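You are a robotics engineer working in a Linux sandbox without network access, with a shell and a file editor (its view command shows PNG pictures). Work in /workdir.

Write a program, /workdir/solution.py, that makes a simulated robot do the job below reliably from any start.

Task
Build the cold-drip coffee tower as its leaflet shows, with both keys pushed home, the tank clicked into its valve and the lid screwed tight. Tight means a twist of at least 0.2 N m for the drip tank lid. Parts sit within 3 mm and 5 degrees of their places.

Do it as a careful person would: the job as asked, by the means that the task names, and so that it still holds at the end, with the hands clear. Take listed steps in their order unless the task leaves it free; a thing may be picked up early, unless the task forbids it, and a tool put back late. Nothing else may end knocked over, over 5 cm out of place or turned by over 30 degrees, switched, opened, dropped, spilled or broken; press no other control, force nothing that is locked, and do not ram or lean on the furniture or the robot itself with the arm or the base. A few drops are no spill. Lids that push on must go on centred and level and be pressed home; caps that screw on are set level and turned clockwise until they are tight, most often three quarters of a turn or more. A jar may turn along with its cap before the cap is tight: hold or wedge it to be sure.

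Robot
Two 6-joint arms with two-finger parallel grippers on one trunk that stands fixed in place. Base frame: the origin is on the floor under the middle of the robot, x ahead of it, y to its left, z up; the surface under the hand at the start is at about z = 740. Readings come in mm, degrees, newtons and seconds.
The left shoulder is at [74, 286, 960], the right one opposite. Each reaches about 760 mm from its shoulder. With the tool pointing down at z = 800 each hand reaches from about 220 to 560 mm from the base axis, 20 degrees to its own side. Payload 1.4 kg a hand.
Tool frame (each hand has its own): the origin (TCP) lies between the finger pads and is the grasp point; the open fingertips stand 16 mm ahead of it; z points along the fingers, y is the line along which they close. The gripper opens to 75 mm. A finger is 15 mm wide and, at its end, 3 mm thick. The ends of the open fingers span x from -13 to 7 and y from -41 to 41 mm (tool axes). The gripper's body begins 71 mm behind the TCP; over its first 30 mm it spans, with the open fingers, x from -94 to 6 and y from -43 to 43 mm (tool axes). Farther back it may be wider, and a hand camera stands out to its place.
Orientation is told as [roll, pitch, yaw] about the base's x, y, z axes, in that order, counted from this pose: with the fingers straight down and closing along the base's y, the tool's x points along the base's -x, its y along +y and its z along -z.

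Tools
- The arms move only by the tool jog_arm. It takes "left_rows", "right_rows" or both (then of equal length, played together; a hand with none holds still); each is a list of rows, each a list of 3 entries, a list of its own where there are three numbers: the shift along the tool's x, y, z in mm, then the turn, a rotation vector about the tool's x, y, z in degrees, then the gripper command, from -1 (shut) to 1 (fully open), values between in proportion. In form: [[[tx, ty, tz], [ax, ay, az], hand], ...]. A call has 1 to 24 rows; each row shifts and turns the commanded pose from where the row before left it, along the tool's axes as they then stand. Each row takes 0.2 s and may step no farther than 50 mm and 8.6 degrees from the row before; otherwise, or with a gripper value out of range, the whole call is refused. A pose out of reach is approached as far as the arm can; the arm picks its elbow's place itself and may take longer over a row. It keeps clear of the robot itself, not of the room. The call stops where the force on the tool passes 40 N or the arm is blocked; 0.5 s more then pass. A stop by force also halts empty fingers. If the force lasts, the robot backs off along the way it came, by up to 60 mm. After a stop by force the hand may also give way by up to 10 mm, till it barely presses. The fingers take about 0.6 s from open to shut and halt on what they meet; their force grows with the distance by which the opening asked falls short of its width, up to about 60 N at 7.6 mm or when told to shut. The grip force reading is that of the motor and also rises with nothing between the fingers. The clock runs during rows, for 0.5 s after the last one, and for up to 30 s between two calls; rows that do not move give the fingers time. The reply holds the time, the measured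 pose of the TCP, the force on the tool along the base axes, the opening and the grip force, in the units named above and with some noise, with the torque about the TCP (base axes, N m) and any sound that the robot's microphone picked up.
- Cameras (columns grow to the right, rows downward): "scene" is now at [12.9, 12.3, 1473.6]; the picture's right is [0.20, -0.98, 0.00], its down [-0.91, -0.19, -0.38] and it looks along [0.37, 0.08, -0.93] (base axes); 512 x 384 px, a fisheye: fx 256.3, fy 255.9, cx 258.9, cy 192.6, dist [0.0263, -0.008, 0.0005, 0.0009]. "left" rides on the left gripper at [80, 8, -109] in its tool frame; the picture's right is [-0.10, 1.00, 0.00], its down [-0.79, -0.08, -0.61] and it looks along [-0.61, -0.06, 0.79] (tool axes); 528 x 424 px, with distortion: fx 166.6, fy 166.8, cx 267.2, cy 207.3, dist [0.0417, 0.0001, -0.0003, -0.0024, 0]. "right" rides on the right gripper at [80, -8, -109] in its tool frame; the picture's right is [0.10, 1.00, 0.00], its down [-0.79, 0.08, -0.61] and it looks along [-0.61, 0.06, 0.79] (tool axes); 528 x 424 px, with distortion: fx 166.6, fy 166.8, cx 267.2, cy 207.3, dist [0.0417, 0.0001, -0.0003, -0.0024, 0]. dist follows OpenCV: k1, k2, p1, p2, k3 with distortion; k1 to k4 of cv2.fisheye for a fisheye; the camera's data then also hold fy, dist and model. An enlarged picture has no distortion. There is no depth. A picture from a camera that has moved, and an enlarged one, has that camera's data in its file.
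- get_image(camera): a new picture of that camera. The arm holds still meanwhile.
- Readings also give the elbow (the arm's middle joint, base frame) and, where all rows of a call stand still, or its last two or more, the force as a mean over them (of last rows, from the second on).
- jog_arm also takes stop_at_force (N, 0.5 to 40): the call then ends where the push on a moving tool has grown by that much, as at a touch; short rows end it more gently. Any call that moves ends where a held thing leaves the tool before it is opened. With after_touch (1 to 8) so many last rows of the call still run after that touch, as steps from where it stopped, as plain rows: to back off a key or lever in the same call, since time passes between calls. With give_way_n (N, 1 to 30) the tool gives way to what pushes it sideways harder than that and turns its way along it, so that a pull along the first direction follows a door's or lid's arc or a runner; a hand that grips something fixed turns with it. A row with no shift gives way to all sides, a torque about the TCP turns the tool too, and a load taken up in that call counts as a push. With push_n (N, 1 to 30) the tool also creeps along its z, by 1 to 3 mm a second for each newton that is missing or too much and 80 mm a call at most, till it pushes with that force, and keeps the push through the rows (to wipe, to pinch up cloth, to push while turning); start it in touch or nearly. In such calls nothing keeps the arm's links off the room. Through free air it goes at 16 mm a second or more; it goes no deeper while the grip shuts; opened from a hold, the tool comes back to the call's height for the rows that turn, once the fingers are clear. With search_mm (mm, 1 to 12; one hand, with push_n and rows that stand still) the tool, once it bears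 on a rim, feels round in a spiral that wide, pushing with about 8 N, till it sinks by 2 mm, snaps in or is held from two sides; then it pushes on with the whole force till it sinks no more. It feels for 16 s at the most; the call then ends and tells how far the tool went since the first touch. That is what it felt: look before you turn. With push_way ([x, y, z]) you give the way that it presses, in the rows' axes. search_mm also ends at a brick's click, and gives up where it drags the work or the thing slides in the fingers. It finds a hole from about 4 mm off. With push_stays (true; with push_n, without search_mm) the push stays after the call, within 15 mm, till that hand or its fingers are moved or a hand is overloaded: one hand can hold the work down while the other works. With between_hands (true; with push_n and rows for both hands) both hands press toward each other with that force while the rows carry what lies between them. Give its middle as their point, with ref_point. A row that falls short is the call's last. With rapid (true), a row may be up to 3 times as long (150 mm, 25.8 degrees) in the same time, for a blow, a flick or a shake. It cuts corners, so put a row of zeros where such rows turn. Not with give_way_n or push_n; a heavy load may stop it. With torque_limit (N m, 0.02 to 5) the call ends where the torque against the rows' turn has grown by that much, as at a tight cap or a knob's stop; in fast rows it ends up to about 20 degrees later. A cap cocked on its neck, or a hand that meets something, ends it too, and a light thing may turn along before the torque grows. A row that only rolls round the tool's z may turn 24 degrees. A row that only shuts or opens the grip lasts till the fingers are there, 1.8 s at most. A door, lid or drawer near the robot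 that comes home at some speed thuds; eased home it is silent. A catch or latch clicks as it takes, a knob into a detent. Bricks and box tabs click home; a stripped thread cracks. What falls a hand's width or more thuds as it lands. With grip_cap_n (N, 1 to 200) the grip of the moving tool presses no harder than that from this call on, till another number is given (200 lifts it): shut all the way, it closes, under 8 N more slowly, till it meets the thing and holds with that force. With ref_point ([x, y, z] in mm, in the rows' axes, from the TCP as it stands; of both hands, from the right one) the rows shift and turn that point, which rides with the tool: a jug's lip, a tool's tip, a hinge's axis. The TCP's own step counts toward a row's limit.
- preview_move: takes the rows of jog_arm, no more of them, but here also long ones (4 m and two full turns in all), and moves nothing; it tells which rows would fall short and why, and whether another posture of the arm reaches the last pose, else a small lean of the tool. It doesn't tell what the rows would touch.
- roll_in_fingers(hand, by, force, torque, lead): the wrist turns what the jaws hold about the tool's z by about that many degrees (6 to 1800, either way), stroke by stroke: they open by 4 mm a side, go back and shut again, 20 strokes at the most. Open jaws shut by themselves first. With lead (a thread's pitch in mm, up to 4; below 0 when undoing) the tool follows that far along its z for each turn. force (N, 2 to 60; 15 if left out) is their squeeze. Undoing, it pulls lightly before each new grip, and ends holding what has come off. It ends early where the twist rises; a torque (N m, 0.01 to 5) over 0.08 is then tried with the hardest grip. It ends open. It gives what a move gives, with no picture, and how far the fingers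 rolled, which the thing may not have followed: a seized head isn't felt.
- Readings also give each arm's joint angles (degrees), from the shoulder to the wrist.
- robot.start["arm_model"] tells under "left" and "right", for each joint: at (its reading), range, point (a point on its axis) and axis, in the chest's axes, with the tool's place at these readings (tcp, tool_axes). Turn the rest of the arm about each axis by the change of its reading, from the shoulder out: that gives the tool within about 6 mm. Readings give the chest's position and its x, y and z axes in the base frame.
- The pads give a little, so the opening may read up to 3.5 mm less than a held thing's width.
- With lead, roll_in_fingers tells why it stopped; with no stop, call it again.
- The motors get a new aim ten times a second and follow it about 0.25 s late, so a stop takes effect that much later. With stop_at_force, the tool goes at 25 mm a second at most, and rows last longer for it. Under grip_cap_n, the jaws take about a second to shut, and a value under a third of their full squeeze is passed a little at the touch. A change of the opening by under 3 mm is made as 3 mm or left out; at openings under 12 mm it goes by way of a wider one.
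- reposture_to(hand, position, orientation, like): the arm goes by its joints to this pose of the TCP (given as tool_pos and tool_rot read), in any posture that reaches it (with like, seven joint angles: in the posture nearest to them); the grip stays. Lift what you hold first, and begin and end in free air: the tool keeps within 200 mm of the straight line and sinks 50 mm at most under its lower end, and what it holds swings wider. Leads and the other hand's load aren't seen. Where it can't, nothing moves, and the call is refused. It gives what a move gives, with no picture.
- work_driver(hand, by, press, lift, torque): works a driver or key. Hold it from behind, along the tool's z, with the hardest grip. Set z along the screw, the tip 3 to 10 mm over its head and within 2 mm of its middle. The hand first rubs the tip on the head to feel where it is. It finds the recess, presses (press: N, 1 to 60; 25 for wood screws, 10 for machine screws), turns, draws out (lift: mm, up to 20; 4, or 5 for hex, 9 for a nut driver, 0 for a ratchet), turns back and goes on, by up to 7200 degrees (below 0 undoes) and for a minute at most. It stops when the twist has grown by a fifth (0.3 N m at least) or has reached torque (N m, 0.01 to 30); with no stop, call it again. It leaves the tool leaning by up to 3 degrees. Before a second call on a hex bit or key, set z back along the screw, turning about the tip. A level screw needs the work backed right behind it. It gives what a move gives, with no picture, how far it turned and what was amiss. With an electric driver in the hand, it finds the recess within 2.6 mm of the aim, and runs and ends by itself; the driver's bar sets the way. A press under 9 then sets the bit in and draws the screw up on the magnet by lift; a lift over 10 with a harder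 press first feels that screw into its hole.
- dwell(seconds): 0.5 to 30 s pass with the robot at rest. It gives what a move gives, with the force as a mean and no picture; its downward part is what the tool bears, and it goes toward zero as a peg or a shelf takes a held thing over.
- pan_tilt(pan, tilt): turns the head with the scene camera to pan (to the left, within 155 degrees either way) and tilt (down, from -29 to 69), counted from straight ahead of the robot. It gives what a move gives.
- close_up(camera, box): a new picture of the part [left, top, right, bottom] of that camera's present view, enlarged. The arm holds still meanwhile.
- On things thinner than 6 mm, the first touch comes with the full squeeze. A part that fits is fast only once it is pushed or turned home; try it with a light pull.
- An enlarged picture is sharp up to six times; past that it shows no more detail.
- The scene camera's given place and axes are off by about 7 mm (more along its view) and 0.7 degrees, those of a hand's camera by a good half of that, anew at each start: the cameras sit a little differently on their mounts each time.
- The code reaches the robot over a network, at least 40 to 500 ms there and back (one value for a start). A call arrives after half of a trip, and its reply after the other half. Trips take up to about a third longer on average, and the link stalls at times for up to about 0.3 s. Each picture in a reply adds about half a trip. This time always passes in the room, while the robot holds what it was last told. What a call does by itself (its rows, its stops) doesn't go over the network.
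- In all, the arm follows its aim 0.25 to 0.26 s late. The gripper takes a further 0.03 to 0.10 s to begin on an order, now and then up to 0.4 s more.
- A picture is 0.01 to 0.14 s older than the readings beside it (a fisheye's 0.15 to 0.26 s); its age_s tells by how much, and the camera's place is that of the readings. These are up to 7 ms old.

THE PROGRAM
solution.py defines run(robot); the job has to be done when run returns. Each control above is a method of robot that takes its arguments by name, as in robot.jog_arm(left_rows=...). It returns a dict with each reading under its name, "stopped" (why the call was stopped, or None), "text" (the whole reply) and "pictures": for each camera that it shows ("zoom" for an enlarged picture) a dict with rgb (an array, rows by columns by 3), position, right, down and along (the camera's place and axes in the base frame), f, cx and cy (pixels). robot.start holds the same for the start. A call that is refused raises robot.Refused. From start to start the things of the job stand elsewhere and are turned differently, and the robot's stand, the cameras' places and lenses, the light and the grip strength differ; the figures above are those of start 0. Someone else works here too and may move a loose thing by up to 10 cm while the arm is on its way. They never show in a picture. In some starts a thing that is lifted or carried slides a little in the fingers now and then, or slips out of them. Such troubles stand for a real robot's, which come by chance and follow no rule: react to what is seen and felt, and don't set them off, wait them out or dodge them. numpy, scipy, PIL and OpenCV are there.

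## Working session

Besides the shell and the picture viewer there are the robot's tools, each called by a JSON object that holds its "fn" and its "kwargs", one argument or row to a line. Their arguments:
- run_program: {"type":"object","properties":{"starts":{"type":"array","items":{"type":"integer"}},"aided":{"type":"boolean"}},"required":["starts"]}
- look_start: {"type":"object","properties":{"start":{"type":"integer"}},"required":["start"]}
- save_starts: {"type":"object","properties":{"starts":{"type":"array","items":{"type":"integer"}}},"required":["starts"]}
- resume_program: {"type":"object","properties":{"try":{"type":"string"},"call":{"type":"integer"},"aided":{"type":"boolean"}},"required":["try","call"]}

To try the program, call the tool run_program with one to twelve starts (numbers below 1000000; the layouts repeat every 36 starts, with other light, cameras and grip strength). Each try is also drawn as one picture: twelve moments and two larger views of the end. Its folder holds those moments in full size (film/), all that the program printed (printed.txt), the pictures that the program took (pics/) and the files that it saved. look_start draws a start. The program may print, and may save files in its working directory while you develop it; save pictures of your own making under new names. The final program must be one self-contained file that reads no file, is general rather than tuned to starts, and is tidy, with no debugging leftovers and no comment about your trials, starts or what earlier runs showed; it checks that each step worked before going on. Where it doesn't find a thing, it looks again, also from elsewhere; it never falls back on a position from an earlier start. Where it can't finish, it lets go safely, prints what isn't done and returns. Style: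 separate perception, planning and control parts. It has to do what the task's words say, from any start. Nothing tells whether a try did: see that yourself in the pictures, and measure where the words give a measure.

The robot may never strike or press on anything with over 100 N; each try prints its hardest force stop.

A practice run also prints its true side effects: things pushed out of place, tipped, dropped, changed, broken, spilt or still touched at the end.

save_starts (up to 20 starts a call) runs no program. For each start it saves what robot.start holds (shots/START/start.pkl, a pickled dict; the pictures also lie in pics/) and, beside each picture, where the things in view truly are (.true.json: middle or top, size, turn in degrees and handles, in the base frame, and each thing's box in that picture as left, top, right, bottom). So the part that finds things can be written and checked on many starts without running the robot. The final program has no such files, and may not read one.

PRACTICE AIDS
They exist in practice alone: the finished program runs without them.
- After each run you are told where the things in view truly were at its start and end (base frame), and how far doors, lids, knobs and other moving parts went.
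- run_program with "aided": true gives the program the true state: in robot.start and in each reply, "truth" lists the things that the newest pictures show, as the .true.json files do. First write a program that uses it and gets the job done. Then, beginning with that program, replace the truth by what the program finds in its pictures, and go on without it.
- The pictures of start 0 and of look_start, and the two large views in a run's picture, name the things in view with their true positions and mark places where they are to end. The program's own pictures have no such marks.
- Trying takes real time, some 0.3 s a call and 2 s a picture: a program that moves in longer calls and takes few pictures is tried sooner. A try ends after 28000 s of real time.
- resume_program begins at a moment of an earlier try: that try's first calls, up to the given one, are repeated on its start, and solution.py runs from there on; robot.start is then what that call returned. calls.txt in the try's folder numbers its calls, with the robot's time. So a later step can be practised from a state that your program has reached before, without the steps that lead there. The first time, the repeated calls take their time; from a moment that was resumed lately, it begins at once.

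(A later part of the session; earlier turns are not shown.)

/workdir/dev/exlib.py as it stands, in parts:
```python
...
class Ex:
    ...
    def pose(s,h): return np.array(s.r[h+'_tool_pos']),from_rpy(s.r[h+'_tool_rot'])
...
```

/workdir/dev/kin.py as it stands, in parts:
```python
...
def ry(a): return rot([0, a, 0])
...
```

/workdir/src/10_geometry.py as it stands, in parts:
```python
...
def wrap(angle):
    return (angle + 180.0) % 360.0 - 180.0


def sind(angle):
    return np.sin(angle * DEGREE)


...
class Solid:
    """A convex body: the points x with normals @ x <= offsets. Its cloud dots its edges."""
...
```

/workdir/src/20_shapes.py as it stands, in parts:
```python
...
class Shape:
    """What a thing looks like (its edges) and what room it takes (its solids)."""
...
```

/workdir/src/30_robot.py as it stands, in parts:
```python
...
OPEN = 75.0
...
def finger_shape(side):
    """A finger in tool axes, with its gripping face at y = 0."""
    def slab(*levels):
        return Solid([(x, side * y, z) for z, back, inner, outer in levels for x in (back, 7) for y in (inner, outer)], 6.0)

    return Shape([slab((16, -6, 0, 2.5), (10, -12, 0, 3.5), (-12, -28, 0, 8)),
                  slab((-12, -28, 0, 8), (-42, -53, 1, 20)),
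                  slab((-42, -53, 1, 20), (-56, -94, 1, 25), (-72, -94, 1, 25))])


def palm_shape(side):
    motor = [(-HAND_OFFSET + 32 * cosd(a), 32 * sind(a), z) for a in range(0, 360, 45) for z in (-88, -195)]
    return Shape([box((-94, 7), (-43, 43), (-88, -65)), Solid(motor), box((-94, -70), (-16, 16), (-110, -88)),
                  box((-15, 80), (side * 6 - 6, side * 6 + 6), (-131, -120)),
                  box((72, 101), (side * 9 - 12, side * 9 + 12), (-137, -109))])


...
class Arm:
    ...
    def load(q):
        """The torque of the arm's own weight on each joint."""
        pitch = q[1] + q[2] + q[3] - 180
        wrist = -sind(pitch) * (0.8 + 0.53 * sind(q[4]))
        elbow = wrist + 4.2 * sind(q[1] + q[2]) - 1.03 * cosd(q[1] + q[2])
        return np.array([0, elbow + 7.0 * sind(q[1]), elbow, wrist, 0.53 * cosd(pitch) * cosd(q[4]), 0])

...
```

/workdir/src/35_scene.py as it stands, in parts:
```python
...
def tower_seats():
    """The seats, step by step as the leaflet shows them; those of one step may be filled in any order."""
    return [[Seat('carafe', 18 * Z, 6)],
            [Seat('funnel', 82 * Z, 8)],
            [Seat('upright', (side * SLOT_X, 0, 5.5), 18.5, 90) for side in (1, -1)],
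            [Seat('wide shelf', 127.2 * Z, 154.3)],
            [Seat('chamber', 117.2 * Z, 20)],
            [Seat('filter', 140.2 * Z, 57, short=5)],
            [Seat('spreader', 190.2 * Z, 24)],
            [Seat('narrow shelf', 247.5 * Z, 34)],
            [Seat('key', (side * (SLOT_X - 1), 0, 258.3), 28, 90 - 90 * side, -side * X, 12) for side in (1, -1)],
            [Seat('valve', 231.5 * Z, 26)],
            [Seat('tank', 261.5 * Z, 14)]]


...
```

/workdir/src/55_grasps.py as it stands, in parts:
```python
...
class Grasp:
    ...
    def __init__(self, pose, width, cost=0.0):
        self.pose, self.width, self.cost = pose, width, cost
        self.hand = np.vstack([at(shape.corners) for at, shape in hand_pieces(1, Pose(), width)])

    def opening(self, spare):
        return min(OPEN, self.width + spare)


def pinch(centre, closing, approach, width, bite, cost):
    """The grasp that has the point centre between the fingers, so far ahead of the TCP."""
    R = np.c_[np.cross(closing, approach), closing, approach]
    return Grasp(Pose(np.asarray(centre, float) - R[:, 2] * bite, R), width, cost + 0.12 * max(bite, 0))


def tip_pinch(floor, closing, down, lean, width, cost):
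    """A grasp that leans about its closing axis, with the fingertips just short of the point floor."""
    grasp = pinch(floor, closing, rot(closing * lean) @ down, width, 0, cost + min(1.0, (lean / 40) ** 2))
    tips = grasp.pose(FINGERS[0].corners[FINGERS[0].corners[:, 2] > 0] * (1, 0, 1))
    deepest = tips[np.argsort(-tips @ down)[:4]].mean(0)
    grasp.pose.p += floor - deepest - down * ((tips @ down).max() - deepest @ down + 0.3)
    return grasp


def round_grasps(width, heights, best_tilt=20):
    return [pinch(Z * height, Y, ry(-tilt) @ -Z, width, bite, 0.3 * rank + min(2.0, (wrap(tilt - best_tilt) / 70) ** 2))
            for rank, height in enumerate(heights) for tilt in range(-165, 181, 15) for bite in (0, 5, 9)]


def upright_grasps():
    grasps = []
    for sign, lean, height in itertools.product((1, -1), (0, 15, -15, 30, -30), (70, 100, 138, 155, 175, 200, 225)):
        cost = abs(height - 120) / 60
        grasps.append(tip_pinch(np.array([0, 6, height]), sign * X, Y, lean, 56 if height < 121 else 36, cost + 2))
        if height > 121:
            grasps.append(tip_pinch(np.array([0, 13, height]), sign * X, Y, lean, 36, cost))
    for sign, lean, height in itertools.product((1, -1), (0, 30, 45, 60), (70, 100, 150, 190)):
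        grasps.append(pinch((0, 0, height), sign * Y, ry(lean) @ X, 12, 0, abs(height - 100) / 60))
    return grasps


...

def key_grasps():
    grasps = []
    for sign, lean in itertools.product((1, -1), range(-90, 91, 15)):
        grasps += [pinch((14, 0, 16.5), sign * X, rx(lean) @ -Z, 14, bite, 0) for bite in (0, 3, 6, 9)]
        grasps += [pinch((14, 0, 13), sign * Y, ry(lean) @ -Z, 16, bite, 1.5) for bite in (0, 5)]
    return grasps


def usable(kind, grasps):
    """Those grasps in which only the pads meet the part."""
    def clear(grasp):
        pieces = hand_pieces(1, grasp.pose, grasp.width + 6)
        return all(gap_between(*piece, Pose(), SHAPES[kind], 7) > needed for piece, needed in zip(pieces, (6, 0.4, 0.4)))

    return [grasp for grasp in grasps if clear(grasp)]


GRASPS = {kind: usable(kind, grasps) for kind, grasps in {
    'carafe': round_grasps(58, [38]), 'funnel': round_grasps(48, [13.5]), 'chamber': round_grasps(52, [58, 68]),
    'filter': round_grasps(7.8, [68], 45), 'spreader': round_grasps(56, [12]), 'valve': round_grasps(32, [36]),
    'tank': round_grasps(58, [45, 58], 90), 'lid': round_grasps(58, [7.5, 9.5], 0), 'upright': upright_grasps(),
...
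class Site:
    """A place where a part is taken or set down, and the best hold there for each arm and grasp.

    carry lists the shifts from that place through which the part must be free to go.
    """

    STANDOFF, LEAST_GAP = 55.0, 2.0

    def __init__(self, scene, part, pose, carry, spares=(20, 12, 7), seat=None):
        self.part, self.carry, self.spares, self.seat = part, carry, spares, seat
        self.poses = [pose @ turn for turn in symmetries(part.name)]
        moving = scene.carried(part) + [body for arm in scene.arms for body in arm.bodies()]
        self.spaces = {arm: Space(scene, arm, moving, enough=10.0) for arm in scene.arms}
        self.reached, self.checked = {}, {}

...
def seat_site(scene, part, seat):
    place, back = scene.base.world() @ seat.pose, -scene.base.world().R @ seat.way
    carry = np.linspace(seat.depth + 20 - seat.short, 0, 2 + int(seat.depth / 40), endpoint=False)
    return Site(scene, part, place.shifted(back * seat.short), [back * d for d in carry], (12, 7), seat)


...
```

```bash
cd /workdir; cat dev/gover.py dev/fing.py | head -60; python3 - <<'EOF'
import pickle,glob
for r in ('004','005','006','007','008'):
    try: L=pickle.load(open(glob.glob(f'runs/{r}*/log.pkl')[0],'rb'))
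    except Exception as e: print(r,e);continue
    print(r,[(i,l['cam'][0],l['tag']) for i,l in enumerate(L) if not l['raw']])
EOF
```

```text
exec(open('/workdir/dev/cal4.py').read().split("if __name__")[0])
A={h:calib(0,h) for h in('left','right')}
L=load('008');ims=[]
def wire(im,v,fr,col=(0,255,0)):
    for s in fr.shape.solids:
        uv=v.project(fr.world()(s.corners));cv2.polylines(im,[cv2.convexHull(np.int32(uv*16))],True,col,1,cv2.LINE_AA,4)
for i in (1,4,7,2,5,8):
    l=L[i]
    for h,a in A.items(): a.note(Pose(l['r'][h+'_tool_pos'],tool_axes(*l['r'][h+'_tool_rot'])),l['r'][h+'_opening'])
    a=A['left'];v=View(l['pic'],Frame(a.reading.inv()@Pose(*campose(l['pic'])),a.mount))
    im=np.uint8(255*(l['pic']['rgb']/255.)**.6).copy()
    for a in A.values():
        for fr in a.fingers+([a.tool] if a.name=='right' else []): wire(im,v,fr)
    _,pts,ax=a.links(a.q+a.bend(a.q))
    for p,col in ((pts[4],(255,0,0)),(pts[3],(255,255,0))): cv2.circle(im,tuple(np.int32(v.project(a.stand(p)))),4,col,-1)
    ims.append(im)
sheet(ims,3)
exec(open('/workdir/dev/cal3.py').read().split("if __name__")[0])
CAL={(0,'left'):[-1.92,.95,-4.53,.07,.02],(0,'right'):[-.76,-.7,2.83,-.38,-.29],(7,'left'):[-.25,5.05,.88,.34,-.16],(7,'right'):[4.39,-4.21,-6.99,.13,.49],(9,'left'):[-6.18,2.05,12.26,-.3,.18],(9,'right'):[6.08,-.19,-3.56,.06,-.12]}
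V={}
for st in (0,7,9):
    L=pickle.load(open(f'/workdir/runs/010_start{st}/log.pkl','rb'))
    for l in L:
        if l['tag']=='fing' and not l['raw']:
            h=l['cam'];T=Pose(l['r'][h+'_tool_pos'],from_rpy(l['r'][h+'_tool_rot']));C=T.inv()@Pose(*campose(l['pic']))
            c=CAL[st,h];V[st,h]=View(l['pic'],Frame(Pose(c[:3],rot(c[3:]+[0]))@C))
def ortho(v,P):
    uv=np.float32(v.project(P));return cv2.remap(np.uint8(255*(v.rgb/255.)**0.6),uv[...,0],uv[...,1],cv2.INTER_CUBIC)
def grid(im,a0,b0,s):
    for k in range(-200,200,10):
        u=int((k-a0)*s);w=int((k-b0)*s)
        cv2.line(im,(u,0),(u,im.shape[0]),(255,0,0) if k==0 else (255,255,0),1);cv2.line(im,(0,w),(im.shape[1],w),(255,0,0) if k==0 else (255,255,0),1)
        cv2.putText(im,str(k),(u+1,10),0,.33,(255,255,255));cv2.putText(im,str(k),(1,w-1),0,.33,(255,255,255))
    return im
if __name__=='__main__':
    s=4;ims=[]
    for key,side in (((7,'left'),-1),((7,'right'),1),((9,'left'),1)):
        xs,zs=np.meshgrid(np.arange(-100,20,1/s),np.arange(-85,25,1/s))
        ims.append(grid(ortho(V[key],np.dstack([xs,np.full_like(xs,side*37.5),zs])),-100,-85,s))
    for key,side in (((7,'left'),-1),((7,'right'),1),((9,'right'),-1)):
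        ys,zs=np.meshgrid(np.arange(-20,100,1/s),np.arange(-85,25,1/s))
        ims.append(grid(ortho(V[key],np.dstack([np.full_like(ys,6.),side*ys,zs])),-20,-85,s))
    sheet(ims,3)
004 list index out of range
005 list index out of range
006 [(1, 's', 'coffee tower base'), (2, 's', 'narrow shelf'), (3, 's', 'wide shelf'), (4, 's', 'stepped upright'), (6, 'l', 'coffee tower base'), (8, 'l', 'narrow shelf'), (10, 'l', 'wide shelf'), (12, 'l', 'stepped upright'), (14, 'r', 'coffee carafe'), (16, 'r', 'carafe funnel'), (18, 'r', 'carafe funnel'), (20, 'r', 'grounds chamber'), (22, 'r', 'grounds chamber'), (24, 'r', 'mesh filter'), (26, 'r', 'drip spreader'), (28, 'r', 'drip spreader'), (30, 'r', 'drip valve'), (32, 'r', 'drip tank lid'), (34, 'r', 'drip tank lid'), (36, 'r', 'tusk key'), (38, 'r', 'drip tank'), (40, 'r', 'drip tank')]
007 [(2, 'r', 'coffee carafe held'), (4, 'l', 'coffee carafe'), (6, 'l', 'coffee carafe'), (9, 'r', 'carafe funnel held'), (11, 'l', 'carafe funnel'), (13, 'l', 'carafe funnel'), (15, 'l', 'carafe funnel'), (18, 'r', 'grounds chamber held'), (20, 'l', 'grounds chamber'), (22, 'l', 'grounds chamber'), (25, 'r', 'mesh filter held'), (27, 'l', 'mesh filter'), (29, 'l', 'mesh filter'), (31, 'l', 'mesh filter'), (34, 'r', 'drip spreader held'), (36, 'l', 'drip spreader'), (38, 'l', 'drip spreader'), (40, 'l', 'drip spreader'), (43, 'r', 'drip valve held'), (45, 'l', 'drip valve'), (47, 'l', 'drip valve'), (49, 'l', 'drip valve'), (52, 'r', 'drip tank lid held'), (54, 'l', 'drip tank lid'), (56, 'l', 'drip tank lid'), (58, 'l', 'drip tank lid'), (61, 'r', 'tusk key held'), (63, 'l', 'tusk key'), (65, 'l', 'tusk key'), (67, 'l', 'tusk key'), (70, 'r', 'drip tank held'), (72, 'l', 'drip tank'), (74, 'l', 'drip tank'), (76, 'l', 'drip tank')]
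008 [(1, 'l', 'grip'), (2, 'l', 'grip'), (4, 'l', 'grip'), (5, 'l', 'grip'), (7, 'l', 'grip'), (8, 'l', 'grip'), (10, 'l', 'carafe funnel'), (12, 'l', 'carafe funnel'), (14, 'l', 'drip spreader'), (16, 'l', 'drip spreader'), (18, 'l', 'tusk key'), (20, 'l', 'tusk key'), (22, 'l', 'drip tank'), (24, 'l', 'drip tank'), (26, 'r', 'stepped upright'), (28, 'r', 'stepped upright'), (30, 'r', 'stepped upright'), (32, 'r', 'stepped upright'), (34, 'r', 'stepped upright'), (36, 'r', 'stepped upright'), (38, 'r', 'wide shelf'), (40, 'r', 'wide shelf'), (42, 'r', 'wide shelf'), (44, 'r', 'wide shelf'), (46, 'r', 'wide shelf'), (48, 'r', 'wide shelf'), (50, 'r', 'base'), (51, 'r', 'base'), (52, 'r', 'base'), (53, 'r', 'base')]
```

```bash
cd /workdir; timeout 100 python3 dev/gover.py
```

```text
(no output)
```

View /tmp/m.png

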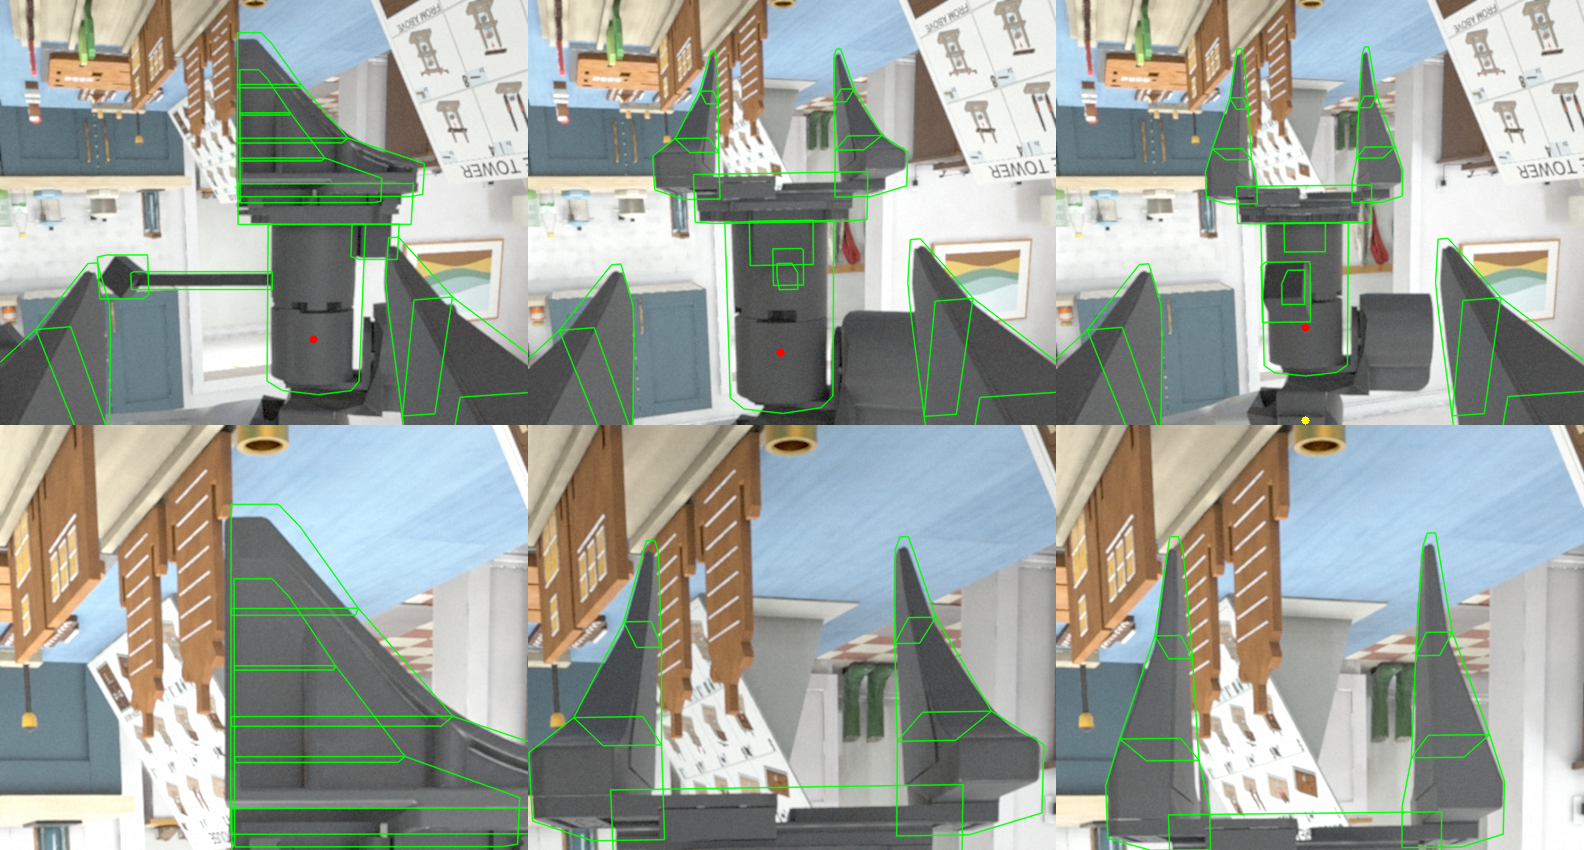

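```bash
cd /workdir; python3 - <<'EOF'
s=open('src/30_robot.py').read()
s=s.replace('''    return Shape([box((-94, 7)''','''    camera = [(x, side * 9 + y, z) for y in (-12, 12) for x, z in ((101, -122), (88, -138), (71, -126), (84, -108))]
    return Shape([box((-94, 7)''')
s=s.replace('''(-131, -120)),
                  box((72, 101), (side * 9 - 12, side * 9 + 12), (-137, -109))])''','''(-131, -120)), Solid(camera)])''')
s=s.replace("slab((-12, -28, 0, 8), (-42, -53, 1, 20))","slab((-12, -28, 0, 7.5), (-42, -53, 1, 19))").replace("(-12, -28, 0, 8))","(-12, -28, 0, 7.5))").replace("slab((-42, -53, 1, 20), (-56, -94, 1, 25), (-72, -94, 1, 25))","slab((-42, -53, 1, 19), (-56, -94, 1, 24), (-72, -94, 1, 24))")
open('src/30_robot.py','w').write(s)
s=open('src/55_grasps.py').read()
a=s.index('def round_grasps');b=s.index('def upright_grasps')
s=s[:a]+'''def round_grasps(width, heights, best_tilt=20):
    tilts = [-45, -30, -15, 0, 15, 30, 45, 54, 62, 70, 80, 90, 105, 120, 135, 150, 180, -150, -135, -105, -90, -75]
    return [pinch(Z * height, Y, ry(-tilt) @ -Z, width, bite, 0.3 * rank + min(2.0, (wrap(tilt - best_tilt) / 70) ** 2))
            for rank, height in enumerate(heights) for tilt in tilts for bite in (0, 5, 9)]


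'''+s[b:]
a=s.index('def key_grasps');b=s.index('def usable')
s=s[:a]+'''def slot_grasps():
    """Grasps of a shelf with one finger in a slot and the other on the end beyond it."""
    return [tip_pinch(np.array([77.2, 0, 1.5]), sign * X, -Z, -lean, 25.5, 5, spare=8)
            for sign in (1, -1) for lean in (15, 30, 42, 52)]


def key_grasps():
    grasps = []
    for sign, lean in itertools.product((1, -1), (-30, -15, 0, 15, 30, 42, 52, 65, 80)):
        ahead = 4 * sind(lean)
        grasps.append(tip_pinch(np.array([14, -sign * ahead, 9.2]), sign * X, -Z, -lean, 14, 1.5))
        grasps.append(tip_pinch(np.array([14 + sign * ahead, 0, 3]), sign * Y, -Z, -lean, 16, 0))
    for sign, side, lean in itertools.product((1, -1), (1, -1), (0, 30)):
        grasps.append(tip_pinch(np.array([14, 8 * side, 11]), sign * Z, side * Y, -lean, 22, 2))
    return grasps


'''+s[b:]
s=s.replace('''    return [grasp for grasp in grasps if clear(grasp)]''','''    return [grasp for grasp in grasps if clear(grasp)] + (slot_grasps() if kind == 'narrow shelf' else [])''')
s=s.replace("def tip_pinch(floor, closing, down, lean, width, cost):","def tip_pinch(floor, closing, down, lean, width, cost, spare=OPEN):")
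s=s.replace("    grasp.pose.p += floor","    grasp.spare = spare\n    grasp.pose.p += floor")
s=s.replace("        self.pose, self.width, self.cost = pose, width, cost\n","        self.pose, self.width, self.cost, self.spare = pose, width, cost, OPEN\n").replace("self.width + spare)","self.width + min(spare, self.spare))")
s=s.replace("round_grasps(32, [36])","round_grasps(32, [37])").replace("round_grasps(52, [58, 68])","round_grasps(52, [62, 72])").replace("round_grasps(56, [12])","round_grasps(56, [12.5])")
s=s.replace("for d in carry], (12, 7), seat)","for d in carry], (12, 7, 4), seat)")
s=s.replace("STANDOFF, LEAST_GAP = 55.0, 2.0","STANDOFF, LEAST_GAP = 55.0, 1.5")
open('src/55_grasps.py','w').write(s)
s=open('src/35_scene.py').read()
s=s.replace("190.2 * Z, 24)","190.2 * Z, 24, short=5)").replace("231.5 * Z, 26)","231.5 * Z, 26, short=3)").replace("-side * X, 12)","-side * X, 10)")
open('src/35_scene.py','w').write(s)
EOF
export OMP_NUM_THREADS=1; timeout 250 python3 dev/tplan.py 0 7 2 8 > /tmp/a.txt 2>&1 & timeout 250 python3 dev/tplan.py 5 13 1 16 > /tmp/b.txt 2>&1; wait; cat /tmp/a.txt /tmp/b.txt | grep -vE "carafe|funnel|filter|upright" | cut -c1-200
```

```text
== start 0 [405.  48. 740.] 78
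  wide shelf    1.0s pick l t30 w58@[-0.  0. 18.] c1.9 | hand [ 491. -175.  917.] -> r t75 w58@[46. -0. 12.] c1.4
  chamber       2.3s pick l t70 w52@[ 0.  0. 72.] c0.2 -> l t70 w52@[ 0.  0. 72.] c2.2
  spreader      2.1s pick l t15 w56@[-2.  0. 21.] c0.7 -> l t15 w56@[-2.  0. 21.] c3.3
  narrow shelf  1.2s pick l t42 w44@[-3.  0. 17.] c2.4 | hand [ 491. -175.  917.] -> r t60 w44@[43. -0. 15.] c0.4
  key           1.1s pick r t0 w14@[14.  0. 26.] c0.0 | put [290. 180.] | pick r t52 w16@[17.  0. 19.] c1.1 -> r t52 w16@[17.  0. 19.] c2.3
  key           0.9s pick r t0 w14@[14.  0. 26.] c0.8 | put [260.  -0.] | pick l t30 w14@[14. -2. 27.] c1.0 -> l t30 w14@[14. -2. 27.] c3.7
  valve         1.4s pick r t30 w32@[-4.  0. 45.] c0.0 -> r t30 w32@[-4.  0. 45.] c1.7
  tank          0.1s pick r t0 w58@[ 0.  0. 45.] c0.5 -> r t90 w58@[ 0.  0. 45.] c0.1
== start 7 [442.  98. 740.] 83
  wide shelf    1.1s pick l t15 w58@[46.  0. 18.] c1.5 | hand [316. 148. 994.] -> r t90 w10@[  0. -16.   5.] c2.3
  chamber       1.9s pick l t70 w52@[ 0.  0. 72.] c0.0 -> l t70 w52@[ 0.  0. 72.] c2.2
  spreader      1.3s pick r t54 w56@[-7.  0. 18.] c1.6 -> r t54 w56@[-7.  0. 18.] c4.5
  narrow shelf  1.1s pick l t42 w26@[77.  3. 18.] c2.5 | hand [ 340. -155.  896.] -> r t90 w10@[ 0. -9.  5.] c1.9
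  key           0.2s pick r t52 w16@[17.  0. 19.] c2.2 -> r t52 w16@[17.  0. 19.] c2.4
  key           0.6s pick r t15 w16@[11.  0. 21.] c1.1 | put [470. -90.] | pick l t30 w14@[14. -2. 27.] c0.4 -> l t30 w14@[14. -2. 27.] c3.7
  valve         1.3s pick r t45 w32@[-6.  0. 43.] c0.0 -> r t45 w32@[-6.  0. 43.] c1.8
  tank          0.2s pick r t33 w58@[-9.  0. 56.] c3.3 -> r t105 w58@[-9.  0. 56.] c0.4
== start 2 [380. -26. 740.] 90
  wide shelf    0.7s pick l t15 w58@[ 5.  0. 17.] c2.2 | hand [448. 169. 974.] -> r t75 w58@[-46.   0.  12.] c1.6
  chamber       1.8s pick r t70 w52@[ 0.  0. 72.] c0.5 -> r t70 w52@[ 0.  0. 72.] c2.4
  spreader      1.8s pick r t15 w56@[-2.  0. 21.] c1.1 -> r t15 w56@[-2.  0. 21.] c2.7
  narrow shelf  0.1s pick l t42 w44@[22.  0. 17.] c2.7 -> l t42 w44@[22.  0. 17.] c0.7
  key           1.2s pick r t0 w16@[14.  0. 19.] c1.0 | put [260.   0.] | pick l t42 w16@[13.  0. 20.] c1.2 -> l t42 w16@[13.  0. 20.] c2.7
  key           0.9s pick r t15 w16@[18.  0. 20.] c4.1 | put [260.  -0.] | pick r t42 w16@[13.  0. 20.] c1.2 -> r t42 w16@[13.  0. 20.] c2.7
  valve         1.8s pick r t30 w32@[-4.  0. 45.] c0.0 -> r t30 w32@[-4.  0. 45.] c1.7
  tank          0.2s pick r t31 w58@[-9.  0. 60.] c5.3 -> r t80 w58@[-9.  0. 60.] c0.4
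== start 8 [466. 141. 740.] 94
  wide shelf    1.4s pick l t15 w58@[46.  0. 18.] c1.9 | hand [316. 148. 994.] -> r t90 w10@[  0. -16.   5.] c1.7
  chamber       2.3s pick r t70 w52@[ 0.  0. 72.] c0.3 -> r t70 w52@[ 0.  0. 72.] c2.2
  spreader      1.6s pick l t15 w56@[-1.  0. 17.] c2.1 -> l t15 w56@[-1.  0. 17.] c3.5
  narrow shelf  0.0s TROUBLE the narrow shelf is out of reach[729. 110. 740.] -> FAIL
  key           0.3s pick l t42 w16@[13.  0. 20.] c1.8 -> l t42 w16@[13.  0. 20.] c3.2
  key           0.8s pick l t0 w16@[14.  0. 19.] c1.1 | put [350. -30.] | pick l t30 w14@[14. -2. 27.] c0.3 -> l t30 w14@[14. -2. 27.] c3.7
  valve         1.6s pick l t45 w32@[-6.  0. 43.] c0.0 -> l t45 w32@[-6.  0. 43.] c1.7
  tank          0.1s pick r t10 w58@[ 0.  0. 58.] c3.2 -> r t80 w58@[ 0.  0. 58.] c0.0
== start 5 [427. -20. 740.] -176
  wide shelf    1.1s pick l t15 w58@[ 5.  0. 17.] c2.1 | hand [429. 186. 935.] -> r t75 w58@[-33.   0.  12.] c2.2
  chamber       2.0s pick r t70 w52@[ 0.  0. 72.] c0.2 -> r t70 w52@[ 0.  0. 72.] c2.6
  spreader      1.7s pick r t15 w56@[-2.  0. 21.] c0.7 -> r t15 w56@[-2.  0. 21.] c2.9
  narrow shelf  0.1s pick r t42 w44@[-28.   0.  17.] c2.2 -> r t42 w44@[-28.   0.  17.] c0.4
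  key           0.3s pick l t52 w16@[17.  0. 19.] c1.6 -> l t52 w16@[17.  0. 19.] c2.7
  key           0.7s pick r t0 w14@[14. -0. 26.] c0.2 | put [ 290. -180.] | pick r t42 w16@[13.  0. 20.] c1.5 -> r t42 w16@[13.  0. 20.] c2.4
  valve         1.6s pick r t30 w32@[-4.  0. 45.] c0.0 -> r t30 w32@[-4.  0. 45.] c1.7
  tank          0.1s pick r t0 w58@[ 0.  0. 45.] c0.4 -> r t90 w58@[ 0.  0. 45.] c0.2
== start 13 [520.  85. 740.] 90
  wide shelf    1.0s pick l t15 w58@[46.  0. 18.] c2.1 | hand [355. 123. 906.] -> r t90 w10@[  0. -16.   5.] c1.7
  chamber       1.5s pick r t70 w52@[ 0.  0. 72.] c0.2 -> r t70 w52@[ 0.  0. 72.] c2.2
  spreader      1.5s pick l t54 w56@[-7.  0. 18.] c1.5 -> l t54 w56@[-7.  0. 18.] c3.9
  narrow shelf  0.0s TROUBLE the narrow shelf is out of reach[621.  91. 740.] -> FAIL
  key           0.2s pick l t52 w14@[14. -3. 25.] c1.8 -> l t52 w14@[14. -3. 25.] c4.2
  key           0.8s pick l t0 w16@[14.  0. 19.] c1.3 | put [380.  30.] | pick l t30 w14@[14. -2. 27.] c0.2 -> l t30 w14@[14. -2. 27.] c3.8
  valve         1.3s pick r t54 w32@[-7.  0. 42.] c0.0 -> r t54 w32@[-7.  0. 42.] c1.7
  tank          1.6s pick r t15 w58@[ 0.  0. 45.] c0.1 | put [380.  48.] | pick l t0 w58@[ 0.  0. 45.] c0.4 -> l t90 w58@[ 0.  0. 45.] c0.1
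== start 1 [381. 157. 740.] 83
  wide shelf    0.8s pick l t30 w58@[-0.  0. 18.] c1.6 | hand [414. -73. 865.] -> r t75 w58@[46. -0. 12.] c1.3
  chamber       2.1s pick r t70 w52@[ 0.  0. 72.] c0.2 -> r t70 w52@[ 0.  0. 72.] c2.9
  spreader      1.3s pick l t15 w56@[-2.  0. 21.] c0.7 -> l t15 w56@[-2.  0. 21.] c3.0
  narrow shelf  0.8s pick l t30 w44@[71.  0. 17.] c4.6 | hand [508. 104. 886.] -> r t60 w44@[-30.   0.  15.] c0.2
  key           0.1s pick r t52 w16@[17.  0. 19.] c1.4 -> r t52 w16@[17.  0. 19.] c2.2
  key           0.7s pick l t0 w16@[14.  0. 19.] c1.0 | put [320. -30.] | pick l t15 w14@[14.  3. 27.] c0.0 -> l t15 w14@[14.  3. 27.] c3.9
  valve         1.3s pick r t54 w32@[-7.  0. 42.] c0.1 -> r t54 w32@[-7.  0. 42.] c1.7
  tank          0.2s pick l t18 w58@[-5.  0. 46.] c1.0 -> l t80 w58@[-5.  0. 46.] c1.5
== start 16 [474. 143. 740.] 84
  wide shelf    1.1s pick l t15 w58@[46.  0. 18.] c1.3 | hand [316. 148. 994.] -> r t90 w10@[  0. -16.   5.] c1.7
  chamber       1.7s pick l t70 w52@[ 0.  0. 72.] c0.0 -> l t70 w52@[ 0.  0. 72.] c2.1
  spreader      1.1s pick l t54 w56@[-7.  0. 18.] c1.6 -> l t54 w56@[-7.  0. 18.] c3.8
  narrow shelf  0.8s pick l t15 w26@[77.  4. 19.] c1.6 | hand [345. 191. 827.] -> r t90 w10@[ 0. -9.  5.] c1.5
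  key           0.2s pick l t30 w14@[14. -2. 27.] c0.2 -> l t30 w14@[14. -2. 27.] c3.6
  key           0.2s pick r t52 w14@[14. -3. 25.] c0.3 -> r t52 w14@[14. -3. 25.] c4.6
  valve         1.6s pick l t30 w32@[-4.  0. 45.] c0.0 -> l t30 w32@[-4.  0. 45.] c1.7
  tank          0.3s pick r t31 w58@[-9.  0. 47.] c3.3 -> r t80 w58@[-9.  0. 47.] c0.0
```

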